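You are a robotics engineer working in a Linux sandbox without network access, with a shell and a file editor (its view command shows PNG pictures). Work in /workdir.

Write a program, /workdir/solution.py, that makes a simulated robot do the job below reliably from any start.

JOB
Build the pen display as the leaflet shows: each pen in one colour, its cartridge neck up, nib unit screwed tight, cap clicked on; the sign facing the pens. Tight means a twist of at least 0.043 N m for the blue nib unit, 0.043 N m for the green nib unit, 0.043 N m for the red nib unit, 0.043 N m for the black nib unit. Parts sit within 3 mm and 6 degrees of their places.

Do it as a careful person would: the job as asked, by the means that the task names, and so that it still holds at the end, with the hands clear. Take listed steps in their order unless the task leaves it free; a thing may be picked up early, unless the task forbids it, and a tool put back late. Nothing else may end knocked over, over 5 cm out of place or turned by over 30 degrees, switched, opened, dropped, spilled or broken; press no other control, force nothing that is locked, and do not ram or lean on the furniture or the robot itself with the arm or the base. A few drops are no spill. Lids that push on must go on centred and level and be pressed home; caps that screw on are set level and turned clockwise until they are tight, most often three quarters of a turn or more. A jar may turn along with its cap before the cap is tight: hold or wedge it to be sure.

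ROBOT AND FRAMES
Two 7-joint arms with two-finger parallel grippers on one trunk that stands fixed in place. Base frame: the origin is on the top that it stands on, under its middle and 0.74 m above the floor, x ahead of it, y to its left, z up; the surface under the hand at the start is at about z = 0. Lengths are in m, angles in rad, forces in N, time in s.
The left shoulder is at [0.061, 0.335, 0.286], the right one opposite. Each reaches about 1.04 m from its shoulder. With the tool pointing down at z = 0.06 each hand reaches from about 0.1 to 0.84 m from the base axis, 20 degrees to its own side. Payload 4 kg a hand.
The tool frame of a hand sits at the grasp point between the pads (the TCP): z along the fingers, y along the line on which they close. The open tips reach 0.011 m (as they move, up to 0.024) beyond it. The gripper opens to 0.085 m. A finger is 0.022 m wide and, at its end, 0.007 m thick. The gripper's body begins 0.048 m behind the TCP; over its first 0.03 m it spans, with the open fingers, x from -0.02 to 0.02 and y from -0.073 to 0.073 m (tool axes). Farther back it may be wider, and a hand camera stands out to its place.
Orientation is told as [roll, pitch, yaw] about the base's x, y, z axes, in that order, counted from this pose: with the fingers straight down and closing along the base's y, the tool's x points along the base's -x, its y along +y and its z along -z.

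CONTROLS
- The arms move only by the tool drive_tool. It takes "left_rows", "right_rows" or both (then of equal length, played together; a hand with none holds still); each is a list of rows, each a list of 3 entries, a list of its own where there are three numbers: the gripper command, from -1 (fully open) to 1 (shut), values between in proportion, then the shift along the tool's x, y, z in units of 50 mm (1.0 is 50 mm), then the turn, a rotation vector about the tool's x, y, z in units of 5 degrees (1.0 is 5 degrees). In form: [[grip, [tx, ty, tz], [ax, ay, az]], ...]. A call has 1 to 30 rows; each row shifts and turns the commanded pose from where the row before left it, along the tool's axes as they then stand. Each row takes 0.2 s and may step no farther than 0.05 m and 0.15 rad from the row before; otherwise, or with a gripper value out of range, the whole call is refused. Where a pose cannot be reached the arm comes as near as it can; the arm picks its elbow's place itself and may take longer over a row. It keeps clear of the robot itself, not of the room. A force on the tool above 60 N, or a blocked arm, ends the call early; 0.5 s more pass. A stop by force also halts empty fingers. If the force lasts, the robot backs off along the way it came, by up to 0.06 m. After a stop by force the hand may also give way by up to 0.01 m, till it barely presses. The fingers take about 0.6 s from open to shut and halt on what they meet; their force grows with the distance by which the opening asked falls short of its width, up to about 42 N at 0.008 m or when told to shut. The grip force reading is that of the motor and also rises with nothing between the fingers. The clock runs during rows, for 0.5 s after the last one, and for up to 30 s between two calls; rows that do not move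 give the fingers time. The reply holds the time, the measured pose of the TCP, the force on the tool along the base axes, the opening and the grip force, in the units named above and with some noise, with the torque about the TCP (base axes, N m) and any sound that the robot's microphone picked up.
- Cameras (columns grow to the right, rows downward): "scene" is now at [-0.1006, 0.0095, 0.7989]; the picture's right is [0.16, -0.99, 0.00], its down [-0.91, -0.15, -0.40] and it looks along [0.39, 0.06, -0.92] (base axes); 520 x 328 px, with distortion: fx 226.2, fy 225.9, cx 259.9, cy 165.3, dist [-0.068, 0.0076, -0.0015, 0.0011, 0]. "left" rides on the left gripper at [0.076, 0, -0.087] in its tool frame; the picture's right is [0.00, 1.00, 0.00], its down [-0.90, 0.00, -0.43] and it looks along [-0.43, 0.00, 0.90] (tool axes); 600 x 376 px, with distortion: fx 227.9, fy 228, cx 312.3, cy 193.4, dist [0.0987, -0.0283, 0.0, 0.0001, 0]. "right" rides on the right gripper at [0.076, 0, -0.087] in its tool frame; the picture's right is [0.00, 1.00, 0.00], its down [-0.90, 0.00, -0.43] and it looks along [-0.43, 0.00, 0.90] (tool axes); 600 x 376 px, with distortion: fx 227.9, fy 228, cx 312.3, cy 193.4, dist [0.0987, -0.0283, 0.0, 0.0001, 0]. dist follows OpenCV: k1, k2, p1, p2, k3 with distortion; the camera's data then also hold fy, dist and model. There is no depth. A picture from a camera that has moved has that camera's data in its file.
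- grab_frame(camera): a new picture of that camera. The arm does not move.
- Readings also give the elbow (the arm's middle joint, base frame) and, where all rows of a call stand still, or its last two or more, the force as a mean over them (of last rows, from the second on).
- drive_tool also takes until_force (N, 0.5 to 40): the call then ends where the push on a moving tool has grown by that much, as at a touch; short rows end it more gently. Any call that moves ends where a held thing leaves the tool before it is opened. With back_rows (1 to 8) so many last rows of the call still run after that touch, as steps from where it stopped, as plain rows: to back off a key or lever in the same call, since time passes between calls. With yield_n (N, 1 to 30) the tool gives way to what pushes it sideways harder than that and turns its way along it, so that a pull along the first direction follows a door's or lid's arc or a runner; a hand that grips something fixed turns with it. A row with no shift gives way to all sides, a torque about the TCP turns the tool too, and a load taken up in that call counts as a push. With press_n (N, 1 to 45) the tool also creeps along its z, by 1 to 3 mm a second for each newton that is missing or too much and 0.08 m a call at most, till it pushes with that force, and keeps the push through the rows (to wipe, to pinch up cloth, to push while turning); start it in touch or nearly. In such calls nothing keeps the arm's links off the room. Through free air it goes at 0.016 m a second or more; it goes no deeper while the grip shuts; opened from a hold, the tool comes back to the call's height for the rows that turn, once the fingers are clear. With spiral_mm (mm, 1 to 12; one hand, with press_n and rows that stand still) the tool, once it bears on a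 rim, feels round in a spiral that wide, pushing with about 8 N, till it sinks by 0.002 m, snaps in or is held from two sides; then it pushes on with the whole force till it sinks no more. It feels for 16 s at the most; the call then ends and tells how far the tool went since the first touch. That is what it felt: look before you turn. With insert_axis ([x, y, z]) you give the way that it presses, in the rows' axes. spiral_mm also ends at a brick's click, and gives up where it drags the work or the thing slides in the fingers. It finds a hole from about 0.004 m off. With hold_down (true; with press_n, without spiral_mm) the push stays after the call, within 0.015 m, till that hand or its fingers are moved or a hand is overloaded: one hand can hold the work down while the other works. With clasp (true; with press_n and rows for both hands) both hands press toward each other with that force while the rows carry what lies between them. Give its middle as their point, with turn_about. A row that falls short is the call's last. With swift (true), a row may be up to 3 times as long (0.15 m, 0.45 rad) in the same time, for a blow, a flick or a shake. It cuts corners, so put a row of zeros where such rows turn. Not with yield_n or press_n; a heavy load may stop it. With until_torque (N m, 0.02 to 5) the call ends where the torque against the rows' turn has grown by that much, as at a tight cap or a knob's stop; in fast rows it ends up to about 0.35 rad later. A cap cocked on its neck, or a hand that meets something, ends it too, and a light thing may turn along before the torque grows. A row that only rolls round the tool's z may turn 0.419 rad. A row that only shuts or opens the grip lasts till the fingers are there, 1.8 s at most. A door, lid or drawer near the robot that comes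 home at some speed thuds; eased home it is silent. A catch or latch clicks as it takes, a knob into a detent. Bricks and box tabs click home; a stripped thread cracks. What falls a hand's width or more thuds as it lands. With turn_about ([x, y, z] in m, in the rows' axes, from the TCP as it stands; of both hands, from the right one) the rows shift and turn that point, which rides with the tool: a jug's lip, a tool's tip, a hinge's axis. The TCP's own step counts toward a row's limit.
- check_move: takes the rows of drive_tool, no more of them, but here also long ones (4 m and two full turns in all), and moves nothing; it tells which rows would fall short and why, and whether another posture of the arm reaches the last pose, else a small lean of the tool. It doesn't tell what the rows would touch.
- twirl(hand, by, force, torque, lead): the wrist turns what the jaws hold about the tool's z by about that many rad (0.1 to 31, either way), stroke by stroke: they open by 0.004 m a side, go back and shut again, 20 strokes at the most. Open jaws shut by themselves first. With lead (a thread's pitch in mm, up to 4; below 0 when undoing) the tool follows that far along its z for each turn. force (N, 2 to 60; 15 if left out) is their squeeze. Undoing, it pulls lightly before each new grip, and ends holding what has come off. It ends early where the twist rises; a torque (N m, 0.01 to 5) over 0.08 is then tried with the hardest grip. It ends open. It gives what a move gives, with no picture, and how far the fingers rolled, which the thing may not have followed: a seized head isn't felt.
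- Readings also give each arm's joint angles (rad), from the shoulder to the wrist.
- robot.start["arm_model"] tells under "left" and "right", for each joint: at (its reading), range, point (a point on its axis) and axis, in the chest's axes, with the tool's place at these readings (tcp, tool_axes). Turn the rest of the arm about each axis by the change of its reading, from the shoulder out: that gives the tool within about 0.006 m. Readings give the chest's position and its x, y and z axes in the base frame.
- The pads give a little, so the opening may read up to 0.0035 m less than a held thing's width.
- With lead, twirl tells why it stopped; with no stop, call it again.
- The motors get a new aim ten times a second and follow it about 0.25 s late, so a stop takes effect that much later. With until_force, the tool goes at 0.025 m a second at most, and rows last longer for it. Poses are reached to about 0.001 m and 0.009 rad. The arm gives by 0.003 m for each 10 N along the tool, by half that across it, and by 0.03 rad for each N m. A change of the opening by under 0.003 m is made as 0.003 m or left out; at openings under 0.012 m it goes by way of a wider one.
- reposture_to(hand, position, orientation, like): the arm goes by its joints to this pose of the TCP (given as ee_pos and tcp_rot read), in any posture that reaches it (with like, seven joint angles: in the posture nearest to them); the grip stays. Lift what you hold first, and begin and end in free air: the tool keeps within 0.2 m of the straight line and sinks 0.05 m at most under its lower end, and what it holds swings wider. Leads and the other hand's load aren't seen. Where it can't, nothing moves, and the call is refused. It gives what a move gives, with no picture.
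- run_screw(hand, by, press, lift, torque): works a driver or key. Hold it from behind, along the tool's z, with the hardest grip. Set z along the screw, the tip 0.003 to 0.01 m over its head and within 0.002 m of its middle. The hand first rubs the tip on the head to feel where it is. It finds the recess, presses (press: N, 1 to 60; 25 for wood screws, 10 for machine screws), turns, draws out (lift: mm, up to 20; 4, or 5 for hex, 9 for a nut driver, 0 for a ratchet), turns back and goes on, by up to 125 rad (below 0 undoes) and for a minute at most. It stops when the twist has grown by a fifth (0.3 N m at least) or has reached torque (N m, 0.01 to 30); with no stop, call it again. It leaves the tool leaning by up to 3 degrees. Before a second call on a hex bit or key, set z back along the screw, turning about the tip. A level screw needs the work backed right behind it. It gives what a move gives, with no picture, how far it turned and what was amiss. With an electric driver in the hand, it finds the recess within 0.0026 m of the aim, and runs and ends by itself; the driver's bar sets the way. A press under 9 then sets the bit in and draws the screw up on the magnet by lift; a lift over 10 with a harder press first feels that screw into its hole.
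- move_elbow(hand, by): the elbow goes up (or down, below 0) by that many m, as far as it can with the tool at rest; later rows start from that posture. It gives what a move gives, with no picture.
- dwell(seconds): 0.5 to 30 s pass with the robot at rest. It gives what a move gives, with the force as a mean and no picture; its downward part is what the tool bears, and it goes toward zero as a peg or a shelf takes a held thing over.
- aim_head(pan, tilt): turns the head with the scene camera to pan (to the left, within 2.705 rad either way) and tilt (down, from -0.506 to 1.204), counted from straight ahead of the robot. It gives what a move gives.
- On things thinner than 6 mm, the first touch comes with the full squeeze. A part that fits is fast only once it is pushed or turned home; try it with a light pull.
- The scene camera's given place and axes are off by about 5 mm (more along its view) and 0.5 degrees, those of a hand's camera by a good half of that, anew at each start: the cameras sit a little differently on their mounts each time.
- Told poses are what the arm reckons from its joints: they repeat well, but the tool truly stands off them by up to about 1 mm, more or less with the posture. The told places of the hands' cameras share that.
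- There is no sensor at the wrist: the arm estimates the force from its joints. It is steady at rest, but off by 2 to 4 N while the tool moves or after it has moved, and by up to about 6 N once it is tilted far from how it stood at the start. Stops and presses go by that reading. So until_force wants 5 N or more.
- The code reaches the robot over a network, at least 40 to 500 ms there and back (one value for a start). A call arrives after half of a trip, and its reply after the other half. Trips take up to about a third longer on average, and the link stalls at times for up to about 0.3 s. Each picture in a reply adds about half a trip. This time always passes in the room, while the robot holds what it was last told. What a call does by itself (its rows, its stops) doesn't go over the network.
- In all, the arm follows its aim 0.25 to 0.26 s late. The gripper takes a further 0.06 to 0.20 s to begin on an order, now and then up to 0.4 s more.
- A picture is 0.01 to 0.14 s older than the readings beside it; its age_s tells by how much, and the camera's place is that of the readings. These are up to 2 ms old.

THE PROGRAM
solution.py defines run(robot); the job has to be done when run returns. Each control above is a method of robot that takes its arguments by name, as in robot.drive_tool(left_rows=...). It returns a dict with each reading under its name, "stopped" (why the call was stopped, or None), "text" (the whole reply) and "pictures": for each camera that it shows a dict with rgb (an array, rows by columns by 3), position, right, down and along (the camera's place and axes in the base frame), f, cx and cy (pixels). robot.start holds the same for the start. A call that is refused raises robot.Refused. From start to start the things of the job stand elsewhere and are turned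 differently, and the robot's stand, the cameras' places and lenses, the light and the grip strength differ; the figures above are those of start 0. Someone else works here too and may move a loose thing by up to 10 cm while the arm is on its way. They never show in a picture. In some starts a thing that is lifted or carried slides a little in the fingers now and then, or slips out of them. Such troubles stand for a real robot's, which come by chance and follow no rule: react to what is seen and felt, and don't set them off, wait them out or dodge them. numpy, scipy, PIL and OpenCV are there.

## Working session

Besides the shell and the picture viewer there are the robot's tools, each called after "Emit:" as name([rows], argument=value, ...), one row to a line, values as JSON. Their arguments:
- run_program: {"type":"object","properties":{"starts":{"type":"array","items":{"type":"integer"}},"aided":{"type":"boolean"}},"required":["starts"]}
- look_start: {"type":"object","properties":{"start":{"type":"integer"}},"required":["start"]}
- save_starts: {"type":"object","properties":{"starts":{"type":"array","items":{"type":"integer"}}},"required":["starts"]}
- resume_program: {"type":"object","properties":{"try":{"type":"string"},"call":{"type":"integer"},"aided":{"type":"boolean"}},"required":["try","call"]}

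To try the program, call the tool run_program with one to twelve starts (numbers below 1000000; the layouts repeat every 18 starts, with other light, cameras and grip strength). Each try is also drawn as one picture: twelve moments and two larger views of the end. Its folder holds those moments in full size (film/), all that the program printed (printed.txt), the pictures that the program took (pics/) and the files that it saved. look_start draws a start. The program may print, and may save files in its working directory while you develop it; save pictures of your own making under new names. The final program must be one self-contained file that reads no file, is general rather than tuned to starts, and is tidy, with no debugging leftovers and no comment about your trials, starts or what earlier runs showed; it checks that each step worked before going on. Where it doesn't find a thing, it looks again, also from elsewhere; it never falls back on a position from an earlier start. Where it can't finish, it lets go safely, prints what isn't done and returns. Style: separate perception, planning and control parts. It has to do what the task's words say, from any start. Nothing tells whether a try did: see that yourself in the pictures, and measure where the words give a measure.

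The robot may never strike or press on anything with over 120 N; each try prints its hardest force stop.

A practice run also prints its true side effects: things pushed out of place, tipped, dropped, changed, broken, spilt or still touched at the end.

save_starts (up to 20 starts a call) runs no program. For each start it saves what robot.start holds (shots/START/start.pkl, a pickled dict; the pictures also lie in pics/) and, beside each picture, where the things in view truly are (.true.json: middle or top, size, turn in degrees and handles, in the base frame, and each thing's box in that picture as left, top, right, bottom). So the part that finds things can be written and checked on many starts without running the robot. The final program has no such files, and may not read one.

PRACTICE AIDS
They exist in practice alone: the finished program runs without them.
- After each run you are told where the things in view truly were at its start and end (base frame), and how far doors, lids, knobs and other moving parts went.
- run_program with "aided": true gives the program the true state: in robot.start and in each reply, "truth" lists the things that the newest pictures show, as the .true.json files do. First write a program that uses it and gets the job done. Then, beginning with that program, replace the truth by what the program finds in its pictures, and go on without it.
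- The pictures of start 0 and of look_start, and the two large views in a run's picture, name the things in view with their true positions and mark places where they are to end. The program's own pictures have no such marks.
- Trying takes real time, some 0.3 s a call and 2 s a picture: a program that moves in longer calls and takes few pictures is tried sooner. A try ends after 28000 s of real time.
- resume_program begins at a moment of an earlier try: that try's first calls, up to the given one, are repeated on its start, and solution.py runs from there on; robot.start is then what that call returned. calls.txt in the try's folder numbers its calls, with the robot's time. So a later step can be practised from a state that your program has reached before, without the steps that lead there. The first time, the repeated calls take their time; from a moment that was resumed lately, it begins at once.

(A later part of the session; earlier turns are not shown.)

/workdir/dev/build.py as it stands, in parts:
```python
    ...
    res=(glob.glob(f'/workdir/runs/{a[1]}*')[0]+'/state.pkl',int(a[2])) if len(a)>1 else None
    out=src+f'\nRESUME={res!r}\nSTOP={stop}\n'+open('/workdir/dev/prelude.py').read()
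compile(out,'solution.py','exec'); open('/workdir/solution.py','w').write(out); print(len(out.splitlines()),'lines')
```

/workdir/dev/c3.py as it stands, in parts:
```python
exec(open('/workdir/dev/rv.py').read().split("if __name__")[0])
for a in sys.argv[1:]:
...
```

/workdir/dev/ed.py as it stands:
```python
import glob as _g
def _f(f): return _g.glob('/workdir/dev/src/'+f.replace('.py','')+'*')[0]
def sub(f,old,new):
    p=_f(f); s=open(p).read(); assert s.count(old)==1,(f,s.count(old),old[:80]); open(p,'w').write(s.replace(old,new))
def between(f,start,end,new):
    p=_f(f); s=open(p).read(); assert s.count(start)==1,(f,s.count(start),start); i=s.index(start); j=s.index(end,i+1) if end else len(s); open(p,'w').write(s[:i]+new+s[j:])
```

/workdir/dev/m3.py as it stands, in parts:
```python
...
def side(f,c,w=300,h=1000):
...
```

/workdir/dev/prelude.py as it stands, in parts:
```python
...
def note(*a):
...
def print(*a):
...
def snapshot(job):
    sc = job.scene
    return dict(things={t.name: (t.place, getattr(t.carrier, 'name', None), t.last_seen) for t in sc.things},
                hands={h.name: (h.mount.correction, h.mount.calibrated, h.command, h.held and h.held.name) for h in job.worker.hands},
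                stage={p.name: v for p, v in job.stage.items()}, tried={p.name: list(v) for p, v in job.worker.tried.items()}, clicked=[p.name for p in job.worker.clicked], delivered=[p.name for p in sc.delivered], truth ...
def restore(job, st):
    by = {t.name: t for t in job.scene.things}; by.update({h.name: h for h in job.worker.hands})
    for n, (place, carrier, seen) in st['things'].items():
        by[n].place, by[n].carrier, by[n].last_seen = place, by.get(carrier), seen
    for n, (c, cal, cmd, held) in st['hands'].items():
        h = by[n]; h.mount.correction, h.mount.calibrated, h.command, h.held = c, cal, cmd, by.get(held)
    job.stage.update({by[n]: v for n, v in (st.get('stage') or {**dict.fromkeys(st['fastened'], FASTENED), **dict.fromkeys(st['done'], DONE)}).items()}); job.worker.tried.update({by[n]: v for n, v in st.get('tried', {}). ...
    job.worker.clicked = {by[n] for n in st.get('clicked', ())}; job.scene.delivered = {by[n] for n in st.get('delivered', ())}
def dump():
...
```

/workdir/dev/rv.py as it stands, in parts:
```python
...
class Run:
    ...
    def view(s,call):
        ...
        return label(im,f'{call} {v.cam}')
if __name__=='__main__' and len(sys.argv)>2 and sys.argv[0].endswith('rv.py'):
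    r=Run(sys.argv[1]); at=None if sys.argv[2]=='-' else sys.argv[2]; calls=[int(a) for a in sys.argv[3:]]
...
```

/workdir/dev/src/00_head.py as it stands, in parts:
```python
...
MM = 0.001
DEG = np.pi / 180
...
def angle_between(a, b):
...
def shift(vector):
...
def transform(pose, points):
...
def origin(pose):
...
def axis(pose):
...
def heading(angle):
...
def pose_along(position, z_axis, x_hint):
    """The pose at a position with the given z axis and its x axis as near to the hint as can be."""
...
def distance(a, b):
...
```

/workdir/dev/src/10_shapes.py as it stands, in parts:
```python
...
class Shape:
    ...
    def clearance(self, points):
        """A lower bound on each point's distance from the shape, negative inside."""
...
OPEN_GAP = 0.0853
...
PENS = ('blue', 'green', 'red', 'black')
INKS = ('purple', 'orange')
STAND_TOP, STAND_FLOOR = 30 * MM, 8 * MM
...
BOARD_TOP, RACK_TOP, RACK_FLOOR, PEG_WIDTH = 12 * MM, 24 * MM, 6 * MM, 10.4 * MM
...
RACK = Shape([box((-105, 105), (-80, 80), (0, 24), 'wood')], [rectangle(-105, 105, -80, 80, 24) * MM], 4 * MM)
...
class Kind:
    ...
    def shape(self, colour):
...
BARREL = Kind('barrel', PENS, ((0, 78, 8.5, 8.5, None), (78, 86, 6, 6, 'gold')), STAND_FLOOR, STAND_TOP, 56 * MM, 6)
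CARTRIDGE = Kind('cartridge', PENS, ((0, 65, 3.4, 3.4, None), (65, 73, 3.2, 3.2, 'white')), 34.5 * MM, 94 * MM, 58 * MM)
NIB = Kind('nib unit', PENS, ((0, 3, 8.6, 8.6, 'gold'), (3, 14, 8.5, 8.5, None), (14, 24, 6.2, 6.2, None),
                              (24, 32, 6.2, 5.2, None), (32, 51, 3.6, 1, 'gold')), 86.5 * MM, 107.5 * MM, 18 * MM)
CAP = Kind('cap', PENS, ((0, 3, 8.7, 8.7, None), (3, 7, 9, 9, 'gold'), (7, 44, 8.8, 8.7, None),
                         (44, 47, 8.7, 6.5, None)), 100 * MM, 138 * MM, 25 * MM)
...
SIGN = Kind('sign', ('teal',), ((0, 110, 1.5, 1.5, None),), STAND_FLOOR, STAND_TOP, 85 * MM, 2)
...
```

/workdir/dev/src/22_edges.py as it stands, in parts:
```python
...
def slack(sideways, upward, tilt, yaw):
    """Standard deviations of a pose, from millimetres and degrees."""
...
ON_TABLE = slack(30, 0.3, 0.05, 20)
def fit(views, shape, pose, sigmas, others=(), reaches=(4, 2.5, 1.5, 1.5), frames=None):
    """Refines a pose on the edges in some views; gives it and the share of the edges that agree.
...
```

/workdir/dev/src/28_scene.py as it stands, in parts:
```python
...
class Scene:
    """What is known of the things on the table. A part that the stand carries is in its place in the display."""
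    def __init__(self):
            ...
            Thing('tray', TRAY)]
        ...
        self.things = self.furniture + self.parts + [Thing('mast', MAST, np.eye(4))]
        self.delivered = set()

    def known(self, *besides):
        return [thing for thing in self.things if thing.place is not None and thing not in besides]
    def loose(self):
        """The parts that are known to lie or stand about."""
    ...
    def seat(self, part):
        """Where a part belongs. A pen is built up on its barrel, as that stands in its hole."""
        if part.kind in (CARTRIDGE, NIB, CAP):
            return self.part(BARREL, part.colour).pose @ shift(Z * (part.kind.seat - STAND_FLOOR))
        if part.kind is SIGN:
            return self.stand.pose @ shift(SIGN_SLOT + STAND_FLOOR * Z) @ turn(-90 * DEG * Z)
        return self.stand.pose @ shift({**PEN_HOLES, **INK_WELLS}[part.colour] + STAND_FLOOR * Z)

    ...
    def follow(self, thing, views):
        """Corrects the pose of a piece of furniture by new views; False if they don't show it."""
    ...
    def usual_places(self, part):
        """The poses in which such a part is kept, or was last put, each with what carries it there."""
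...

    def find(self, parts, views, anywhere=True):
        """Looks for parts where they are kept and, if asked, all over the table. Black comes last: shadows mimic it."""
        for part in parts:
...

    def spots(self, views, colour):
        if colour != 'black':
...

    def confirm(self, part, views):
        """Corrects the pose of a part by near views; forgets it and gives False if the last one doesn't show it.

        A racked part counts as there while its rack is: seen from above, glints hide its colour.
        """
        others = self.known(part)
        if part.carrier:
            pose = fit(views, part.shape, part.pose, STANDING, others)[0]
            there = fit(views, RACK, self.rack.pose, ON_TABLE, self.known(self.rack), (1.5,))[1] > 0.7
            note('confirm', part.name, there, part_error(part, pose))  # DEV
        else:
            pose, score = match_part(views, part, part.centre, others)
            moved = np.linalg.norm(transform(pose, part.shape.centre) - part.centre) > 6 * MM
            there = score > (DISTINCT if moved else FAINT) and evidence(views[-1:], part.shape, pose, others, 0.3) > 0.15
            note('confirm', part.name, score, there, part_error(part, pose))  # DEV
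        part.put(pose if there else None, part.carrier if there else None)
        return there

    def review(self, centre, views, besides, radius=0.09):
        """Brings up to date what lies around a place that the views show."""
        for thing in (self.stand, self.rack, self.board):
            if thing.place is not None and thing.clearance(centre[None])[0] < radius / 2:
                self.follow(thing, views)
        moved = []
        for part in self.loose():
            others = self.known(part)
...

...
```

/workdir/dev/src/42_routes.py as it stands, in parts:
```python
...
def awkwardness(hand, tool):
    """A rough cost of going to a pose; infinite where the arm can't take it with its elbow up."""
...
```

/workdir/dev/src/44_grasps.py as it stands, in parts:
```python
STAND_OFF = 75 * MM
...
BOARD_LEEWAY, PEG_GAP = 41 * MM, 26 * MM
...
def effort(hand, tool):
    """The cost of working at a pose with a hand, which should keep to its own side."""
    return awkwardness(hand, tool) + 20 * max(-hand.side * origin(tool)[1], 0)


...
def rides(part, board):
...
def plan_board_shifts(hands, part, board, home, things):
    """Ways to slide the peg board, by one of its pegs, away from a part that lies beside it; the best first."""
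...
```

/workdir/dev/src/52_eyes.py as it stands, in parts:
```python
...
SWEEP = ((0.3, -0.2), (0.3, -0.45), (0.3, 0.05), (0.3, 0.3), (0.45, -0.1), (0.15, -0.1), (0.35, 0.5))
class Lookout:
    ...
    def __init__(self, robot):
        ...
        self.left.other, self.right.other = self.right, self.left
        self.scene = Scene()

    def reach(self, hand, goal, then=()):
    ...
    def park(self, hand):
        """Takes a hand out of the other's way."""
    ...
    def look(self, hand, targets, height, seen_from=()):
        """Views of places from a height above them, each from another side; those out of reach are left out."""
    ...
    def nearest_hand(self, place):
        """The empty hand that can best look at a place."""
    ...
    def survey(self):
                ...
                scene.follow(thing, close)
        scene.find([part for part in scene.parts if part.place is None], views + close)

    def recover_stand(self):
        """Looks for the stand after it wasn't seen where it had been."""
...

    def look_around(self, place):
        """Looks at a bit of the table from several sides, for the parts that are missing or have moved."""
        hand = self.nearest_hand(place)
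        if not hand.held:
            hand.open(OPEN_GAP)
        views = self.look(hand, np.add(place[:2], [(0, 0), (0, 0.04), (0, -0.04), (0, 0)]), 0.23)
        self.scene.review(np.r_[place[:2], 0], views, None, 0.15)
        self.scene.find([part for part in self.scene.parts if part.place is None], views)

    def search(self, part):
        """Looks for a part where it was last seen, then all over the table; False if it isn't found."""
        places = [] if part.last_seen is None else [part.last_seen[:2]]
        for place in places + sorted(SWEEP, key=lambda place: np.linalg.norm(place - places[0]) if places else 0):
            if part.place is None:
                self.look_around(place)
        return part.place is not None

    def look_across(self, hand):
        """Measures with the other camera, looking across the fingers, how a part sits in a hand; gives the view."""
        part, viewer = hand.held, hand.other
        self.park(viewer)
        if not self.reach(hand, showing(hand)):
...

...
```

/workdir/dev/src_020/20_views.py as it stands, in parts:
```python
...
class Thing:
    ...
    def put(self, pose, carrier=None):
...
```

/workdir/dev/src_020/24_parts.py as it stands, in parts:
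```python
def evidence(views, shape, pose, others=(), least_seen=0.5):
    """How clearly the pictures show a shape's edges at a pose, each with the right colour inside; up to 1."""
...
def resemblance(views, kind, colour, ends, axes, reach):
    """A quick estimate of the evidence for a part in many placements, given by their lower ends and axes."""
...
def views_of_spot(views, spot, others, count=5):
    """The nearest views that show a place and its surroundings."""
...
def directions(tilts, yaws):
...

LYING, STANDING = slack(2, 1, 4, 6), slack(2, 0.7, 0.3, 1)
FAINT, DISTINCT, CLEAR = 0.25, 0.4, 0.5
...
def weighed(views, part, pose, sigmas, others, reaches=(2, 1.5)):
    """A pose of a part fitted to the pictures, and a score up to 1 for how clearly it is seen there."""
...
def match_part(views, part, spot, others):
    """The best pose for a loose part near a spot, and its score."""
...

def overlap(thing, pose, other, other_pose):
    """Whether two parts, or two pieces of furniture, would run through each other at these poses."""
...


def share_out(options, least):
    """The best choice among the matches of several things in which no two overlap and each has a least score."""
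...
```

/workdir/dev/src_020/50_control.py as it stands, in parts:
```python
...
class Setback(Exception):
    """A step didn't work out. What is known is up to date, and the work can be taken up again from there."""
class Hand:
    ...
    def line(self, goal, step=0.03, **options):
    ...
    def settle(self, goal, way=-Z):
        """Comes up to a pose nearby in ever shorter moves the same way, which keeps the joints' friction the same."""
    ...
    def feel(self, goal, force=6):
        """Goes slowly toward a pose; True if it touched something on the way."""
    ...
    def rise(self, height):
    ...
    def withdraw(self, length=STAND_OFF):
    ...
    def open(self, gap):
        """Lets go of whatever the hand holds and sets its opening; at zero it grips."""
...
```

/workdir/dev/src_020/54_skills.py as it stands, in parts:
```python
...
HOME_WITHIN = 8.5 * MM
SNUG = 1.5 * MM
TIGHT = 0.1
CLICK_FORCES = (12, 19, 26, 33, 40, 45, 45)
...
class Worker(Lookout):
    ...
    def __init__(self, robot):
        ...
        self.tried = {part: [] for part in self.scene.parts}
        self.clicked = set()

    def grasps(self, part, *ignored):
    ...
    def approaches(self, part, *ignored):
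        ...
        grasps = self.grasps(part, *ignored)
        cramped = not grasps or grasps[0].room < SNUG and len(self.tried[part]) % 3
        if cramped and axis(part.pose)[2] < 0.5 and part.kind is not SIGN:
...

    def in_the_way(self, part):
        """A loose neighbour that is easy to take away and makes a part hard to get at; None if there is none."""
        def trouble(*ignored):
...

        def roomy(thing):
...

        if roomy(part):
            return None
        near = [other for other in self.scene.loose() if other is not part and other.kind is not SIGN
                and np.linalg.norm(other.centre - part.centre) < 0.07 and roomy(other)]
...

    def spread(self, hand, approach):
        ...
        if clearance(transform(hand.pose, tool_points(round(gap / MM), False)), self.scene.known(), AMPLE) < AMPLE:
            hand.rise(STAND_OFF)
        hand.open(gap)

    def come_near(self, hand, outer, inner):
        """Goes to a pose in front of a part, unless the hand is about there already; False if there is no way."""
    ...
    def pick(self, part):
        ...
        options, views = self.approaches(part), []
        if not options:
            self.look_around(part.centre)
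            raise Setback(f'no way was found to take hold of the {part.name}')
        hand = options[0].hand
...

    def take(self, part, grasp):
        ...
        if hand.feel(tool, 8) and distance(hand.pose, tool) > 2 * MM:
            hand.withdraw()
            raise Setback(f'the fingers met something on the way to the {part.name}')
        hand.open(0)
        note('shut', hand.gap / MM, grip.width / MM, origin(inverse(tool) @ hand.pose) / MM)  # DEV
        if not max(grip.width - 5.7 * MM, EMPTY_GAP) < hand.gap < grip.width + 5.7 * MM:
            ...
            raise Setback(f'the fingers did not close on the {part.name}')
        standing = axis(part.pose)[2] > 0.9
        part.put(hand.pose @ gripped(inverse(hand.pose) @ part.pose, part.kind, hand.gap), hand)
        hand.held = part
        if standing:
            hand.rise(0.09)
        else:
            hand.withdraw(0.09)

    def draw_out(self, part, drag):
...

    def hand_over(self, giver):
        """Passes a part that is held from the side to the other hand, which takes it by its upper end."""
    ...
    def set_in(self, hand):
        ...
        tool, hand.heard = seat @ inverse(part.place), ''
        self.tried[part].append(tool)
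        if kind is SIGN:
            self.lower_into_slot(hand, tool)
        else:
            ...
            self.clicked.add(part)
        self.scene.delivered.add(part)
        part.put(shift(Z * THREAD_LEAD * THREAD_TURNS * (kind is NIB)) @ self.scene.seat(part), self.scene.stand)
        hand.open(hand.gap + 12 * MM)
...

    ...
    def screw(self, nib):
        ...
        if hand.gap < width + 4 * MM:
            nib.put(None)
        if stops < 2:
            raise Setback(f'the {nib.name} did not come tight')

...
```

```bash
cd /workdir/dev; export OMP_NUM_THREADS=1 OPENBLAS_NUM_THREADS=1; cat > /tmp/e.py <<'E'
exec(open('/workdir/dev/ed.py').read())
sub('44_grasps','''    """The cost of working at a pose with a hand, which should keep to its own side."""
    return awkwardness(hand, tool) + 20 * max(-hand.side * origin(tool)[1], 0)
''','''    """The cost of working at a pose with a hand, which should keep to its own side and off the other arm's base."""
    apart = np.linalg.norm((origin(tool) - hand.other.arm.shoulder)[:2])
    return awkwardness(hand, tool) + 20 * max(-hand.side * origin(tool)[1], 0) + 100 * max(0.16 - apart, 0)
''')
# ---- perception
sub('24_parts','''def overlap(thing, pose''','''def match_leaning(views, part, upright, others):
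    """The best pose for a part that leans in a hole of the rack, given how it would stand there, and its score."""
    axes = directions(*np.mgrid[3:22:2, 0:360:10].reshape(2, -1) * DEG)
    ends = origin(upright) + (Z - axes) * (RACK_TOP - RACK_FLOOR) / 2
    best = resemblance(views, part.kind, part.colour, ends, axes, 2 * MM).argmax()
    return max((weighed(views, part, pose_along(ends[best], axes[best], heading(yaw * DEG)), LEANING_IN_HOLE, others)
                for yaw in (0, 20, 40)), key=lambda match: match[1])


def overlap(thing, pose''')
sub('24_parts','LYING, STANDING = slack(2, 1, 4, 6), slack(2, 0.7, 0.3, 1)','LYING, STANDING, LEANING_IN_HOLE = slack(2, 1, 4, 6), slack(2, 0.7, 0.3, 1), slack(2, 1, 3, 6)')
sub('28_scene','''        self.delivered = set()
''','''        self.delivered = set()
        self.doubts = {part: [] for part in self.parts}
''')
between('28_scene','    def find(self, parts','    def spots(self','''    def usual_matches(self, part, views, others):
        """How well the views show a part in each of its usual places: pose, score and carrier."""
        for pose, carrier in self.usual_places(part):
            near = views_of_spot(views, transform(pose, part.kind.length * Z), others)
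            if len(near) > 1 and not any(overlap(part, pose, other, other.pose) for other in others
                                         if other.kind and other.carrier is not self.stand):
                yield *weighed(near, part, pose, STANDING, others, (3, 2, 1.5)), carrier
                if carrier is self.rack and part.kind is not SIGN and part.last_seen is not None:
                    yield *match_leaning(near, part, pose, others), carrier

    def credible(self, part, pose, score, carrier=None):
        """A match, marked down where the part was sought in vain and where print or a hole would mimic it."""
        centre = transform(pose, part.shape.centre)
        printed = self.leaflet.clearance(centre[None])[0] < centre[2] / 2
        hole = not carrier and axis(pose)[2] > 0.9 and self.stand.clearance(origin(pose)[None] - 5 * MM * Z)[0] < 0
        in_vain = sum(np.linalg.norm(centre - place) < 12 * MM for place in self.doubts[part])
        return pose, score - 0.06 * in_vain - 0.3 * (printed or hole), carrier

    def doubt(self, part):
        """Forgets where a part is, and notes that it wasn't to be had there."""
        part.put(None)
        self.doubts[part].append(part.last_seen)

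    def find(self, parts, views, anywhere=True):
        """Looks for parts in their usual places and, if asked, all over. Black comes last: shadows mimic it."""
        for part in parts:
            part.put(None)
        for colour in (*INKS, *SIGN.colours, *PENS):
            others = self.known()
            options = {part: [self.credible(part, *match) for match in self.usual_matches(part, views, others)]
                       for part in parts if part.colour == colour}
            found = share_out(options, FAINT)
            for spot in self.spots(views, colour) if anywhere and options and SIGN.colours != (colour,) else ():
                if len(found) == len(options) and min(match[1] for match in found.values()) > CLEAR:
                    break
                near = views_of_spot(views, spot, others)
                for part, matches in options.items() if len(near) > 1 else ():
                    matches.append(self.credible(part, *match_part(near, part, spot, others)))
                found = share_out(options, FAINT)
            for part, (pose, score, carrier) in found.items():
                note('found', part.name, score, part_error(part, pose))  # DEV
                part.put(pose, carrier)

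''')
between('28_scene','    def confirm(self','    def review(','''    def confirm(self, part, views):
        """Corrects the pose of a part by near views; forgets it and gives False if the last one doesn't show it.

        A racked part counts as there while its rack is: seen from above, glints hide its colour. A single view
        can't tell depth, so it only serves to refine a pose.
        """
        others = self.known(part)
        if part.carrier:
            pose = fit(views, part.shape, part.pose, STANDING, others)[0]
            there = fit(views, RACK, self.rack.pose, ON_TABLE, self.known(self.rack), (1.5,))[1] > 0.7
            note('confirm', part.name, there, part_error(part, pose))  # DEV
        else:
            pose, score = (match_part(views, part, part.centre, others) if len(views) > 1 else
                           weighed(views, part, part.pose, LYING, others, (4, 2.5, 1.5)))
            moved = np.linalg.norm(transform(pose, part.shape.centre) - part.centre) > 6 * MM
            shown = evidence(views[-1:], part.shape, pose, others, 0.3) > 0.15
            there = shown and score > (DISTINCT if moved else FAINT)
            note('confirm', part.name, len(views), score, there, part_error(part, pose))  # DEV
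        if there:
            part.put(pose, part.carrier)
        else:
            self.doubt(part)
        return there

''')
between('52_eyes','    def look_around(self','    def look_across(','''    def look_around(self, place):
        """Looks at a bit of the table from several sides, for the parts that are missing or have moved."""
        views, nearest = [], self.nearest_hand(place)
        for hand in (nearest, nearest.other):
            if len(views) < 3 and not hand.held:
                hand.open(OPEN_GAP)
                views += self.look(hand, np.add(place[:2], [(0, 0), (0, 0.04), (0, -0.04), (0, 0)]), 0.23)
        self.scene.review(np.r_[place[:2], 0], views, None, 0.15)
        self.scene.find([part for part in self.scene.parts if part.place is None], views)

    def search(self, part):
        """Looks for a part where it was last seen, then all over the table; False if it isn't found."""
        places = [] if part.last_seen is None else [part.last_seen[:2]]
        for place in places + sorted(SWEEP, key=lambda place: np.linalg.norm(place - places[0]) if places else 0):
            self.look_around(place)
            if part.place is not None:
                return True
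        self.scene.doubts[part].clear()
        return False

''')
sub('52_eyes','''        scene.find([part for part in scene.parts if part.place is None], views + close)
''','''        scene.find([part for part in scene.parts if part.place is None], views + close)
        self.board_home = scene.board.pose
''')
sub('52_eyes','''        self.scene = Scene()
''','''        self.scene, self.board_home = Scene(), None
''')
# ---- skills
sub('54_skills',"cramped = not grasps or grasps[0].room < SNUG and len(self.tried[part]) % 3","cramped = not grasps or (grasps[0].room < SNUG or grasps[0].cost > POOR) and len(self.tried[part]) % 3")
sub('54_skills',"SNUG = 1.5 * MM\n","SNUG, POOR = 1.5 * MM, 16\n")
sub('54_skills','''        """A loose neighbour that is easy to take away and makes a part hard to get at; None if there is none."""''',
'''        """A loose part that lies over a part's seat, or is easily taken and makes it hard to get at; or None."""''')
sub('54_skills','''        if roomy(part):
            return None
''','''        over_seat = transform(self.scene.seat(part), np.outer(np.linspace(0, part.kind.length, 10), Z))
        for other in self.scene.loose():
            if other is not part and other.clearance(over_seat).min() < part.shape.high[0] + 8 * MM:
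                return other
        if roomy(part):
            return None
''')
sub('54_skills','''        if not options:
            self.look_around(part.centre)
            raise''','''        if (not options or options[0].cost > POOR or len(self.tried[part]) > 4) and self.shift_board(part):
            return None
        if not options:
            self.scene.doubt(part)
            self.look_around(part.last_seen)
            raise''')
sub('54_skills','''            hand.withdraw()
            part.put(None)
            self.look_around(part.last_seen)
            raise Setback(f'the fingers did not close on''','''            hand.withdraw()
            self.scene.doubt(part)
            self.look_around(part.last_seen)
            raise Setback(f'the fingers did not close on''')
sub('54_skills','''        standing = axis(part.pose)[2] > 0.9
''','''        way_out = axis(part.pose) if axis(part.pose)[2] > 0.9 else -axis(tool)
''')
sub('54_skills','''        if standing:
            hand.rise(0.09)
        else:
            hand.withdraw(0.09)
''','''        self.scene.doubts[part].clear()
        hand.line(shift(0.09 * way_out) @ hand.pose, 0.02)
''')
sub('54_skills','''    def hand_over(self''','''    def shift_board(self, part):
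        """Slides the peg board a little away from a part that it hems in; False if that can't be done."""
        def plan(hands):
            return plan_board_shifts(hands, part, board, self.board_home, scene.known(part, board))

        scene, board = self.scene, self.scene.board
        if part.carrier or rides(part, board) or not (options := plan(self.hands)):
            return False
        hand = options[0].hand
        self.park(hand.other)
        if not any(self.reach(hand, option.stand_off, [option.tool]) for option in options if option.hand is hand):
            return False
        scene.follow(board, [hand.view()])
        drag = next((drag for drag in plan([hand]) if self.come_near(hand, drag.stand_off, drag.tool)), None)
        if drag is None:
            return False
        hand.open(PEG_GAP)
        hand.settle(drag.tool @ shift(-Z * 20 * MM))
        hand.feel(drag.tool, 8)
        hand.open(0)
        start = hand.pose
        if abs(hand.gap - PEG_WIDTH) < 3 * MM:
            hand.line(shift(drag.stroke) @ start, 2.5 * MM, until_force=15)
            for thing in [other for other in scene.loose() if rides(other, board)] + [board]:
                thing.put(shift((origin(hand.pose) - origin(start)) * [1, 1, 0]) @ thing.pose)
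        note('board', hand.name, hand.gap / MM, drag.move / MM, (origin(hand.pose) - origin(start)) / MM)  # DEV
        moved = distance(hand.pose, start) > 5 * MM
        hand.open(PEG_GAP)
        hand.withdraw()
        part.put(None)
        self.look_around(part.last_seen)
        if not moved:
            raise Setback('the peg board did not move')
        return True

    def hand_over(self''')
sub('54_skills','''        self.tried[part].append(tool)
        if kind is SIGN:''','''        self.tried[part].append(tool)
        self.scene.delivered.add(part)
        if kind is SIGN:''')
sub('54_skills','''        self.scene.delivered.add(part)
        part.put(shift(Z * THREAD''','''        part.put(shift(Z * THREAD''')
E
python /tmp/e.py; python - <<'E'
s=open('/workdir/dev/prelude.py').read()
s=s.replace("delivered=[p.name for p in sc.delivered], truth","delivered=[p.name for p in sc.delivered], home=job.worker.board_home, truth")
s=s.replace("    job.worker.clicked = {","    job.worker.board_home = st.get('home', job.scene.board.pose)\n    job.worker.clicked = {")
open('/workdir/dev/prelude.py','w').write(s)
E
cat > t.py <<'E'
exec(open('/workdir/dev/rv.py').read().split("if __name__")[0])
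VERB=True
def part_error(part,pose): return f'{transform(pose,part.shape.centre)/MM} tilt {angle_between(axis(pose),Z)/DEG:.0f}'
r=Run('020_start43')
for cs in ((299,303,308,313),(319,323,328,332)):
    S=r.scene(cs[-1]); t0=time.time(); S.find([S.by['red barrel']],[r.view(c) for c in cs]); print(time.time()-t0, S.by['red barrel'].carrier.name)
E
python t.py
```

```text
found red barrel 0.67 [341.17  54.92  48.56] tilt 16
0.7159671783447266 rack
found red barrel 0.69 [343.94  55.63  46.91] tilt 13
0.4322395324707031 rack
```

```bash
cd /workdir/dev; export OMP_NUM_THREADS=1 OPENBLAS_NUM_THREADS=1; cat > /tmp/e.py <<'E'
exec(open('/workdir/dev/ed.py').read())
sub('28_scene','''        if part.kind in (CARTRIDGE, NIB, CAP):
            return self.part(BARREL, part.colour).pose @ shift(Z * (part.kind.seat - STAND_FLOOR))
''','''        if part.kind in (CARTRIDGE, NIB, CAP):
            barrel = self.part(BARREL, part.colour)
            foot = barrel.pose if barrel.carrier is self.stand else self.seat(barrel)
            return foot @ shift(Z * (part.kind.seat - STAND_FLOOR))
''')
sub('52_eyes','''        self.scene.review(np.r_[place[:2], 0], views, None, 0.15)
        self.scene.find([part for part in self.scene.parts if part.place is None], views)
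''','''        if views:
            self.scene.review(np.r_[place[:2], 0], views, None, 0.15)
            self.scene.find([part for part in self.scene.parts if part.place is None], views)
''')
sub('54_skills','''        if part.carrier or rides(part, board) or not (options := plan(self.hands)):
            return False
        hand = options[0].hand
''','''        if not self.board_shifts_left or part.carrier or rides(part, board) or not (options := plan(self.hands)):
            return False
        self.board_shifts_left -= 1
        hand = options[0].hand
''')
sub('54_skills','''        self.clicked = set()
''','''        self.clicked, self.board_shifts_left = set(), 8
''')
sub('54_skills','''            hand.rise(STAND_OFF)
            part.put(None)
            raise Setback(f'the {part.name} was not felt''','''            hand.rise(STAND_OFF)
            self.scene.doubt(part)
            raise Setback(f'the {part.name} was not felt''')
sub('54_skills','''            nib.put(None)
''','''            self.scene.doubt(nib)
''')
E
python /tmp/e.py; python build.py dev; python g4.py 0 3 9 12 2>&1 | cut -c1-220
```

```text
2610 lines
0: blue nib unit c8.6 l side  room 3.1 lean 11 (2s)
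    green nib unit c7.9 l side  room 4.0 lean 3 (0s)
    black nib unit c11.8 r side  room 0.1 lean 15 (0s) | drag ('r', 0, 'roll', 12, 7.0) (3s) | without blue cap: c8.0 room 2.7 (its own room 3.0)
    red cap c11.0 r side USELESS room 2.9 lean 17 (0s)
    black cap c9.7 r side USELESS room 3.6 lean 0 (0s)
3: red nib unit c10.4 r side USELESS room 3.0 lean 25 (0s)
    blue cap c11.0 r side  room 0.3 lean 15 (2s) | drag ('r', 0, 'roll', 16, 4.0) (1s) | without green cap: c3.0 room 2.4 (its own room 4.0)
    black cap c9.6 r side USELESS room 2.9 lean 1 (1s)
9: blue nib unit c20.9 l side USELESS room 1.6 lean 5 (0s)
    green nib unit NONE [ 384.8  -288.97    5.46] tilt 101 (0s) | drag ('r', 37, 'push', 96, 19.3) (12s)
    red nib unit c8.3 r side  room 1.5 lean 16 (1s)
    blue cap c9.4 r side  room 0.8 lean 15 (0s) | drag ('r', 12, 'push', 12, 10.8) (5s)
    green cap c9.9 r side  room 1.6 lean 31 (1s)
    red cap c13.9 r side USELESS room 1.8 lean 15 (1s)
12: red nib unit c10.7 l side  room 3.3 lean 5 (0s)
```

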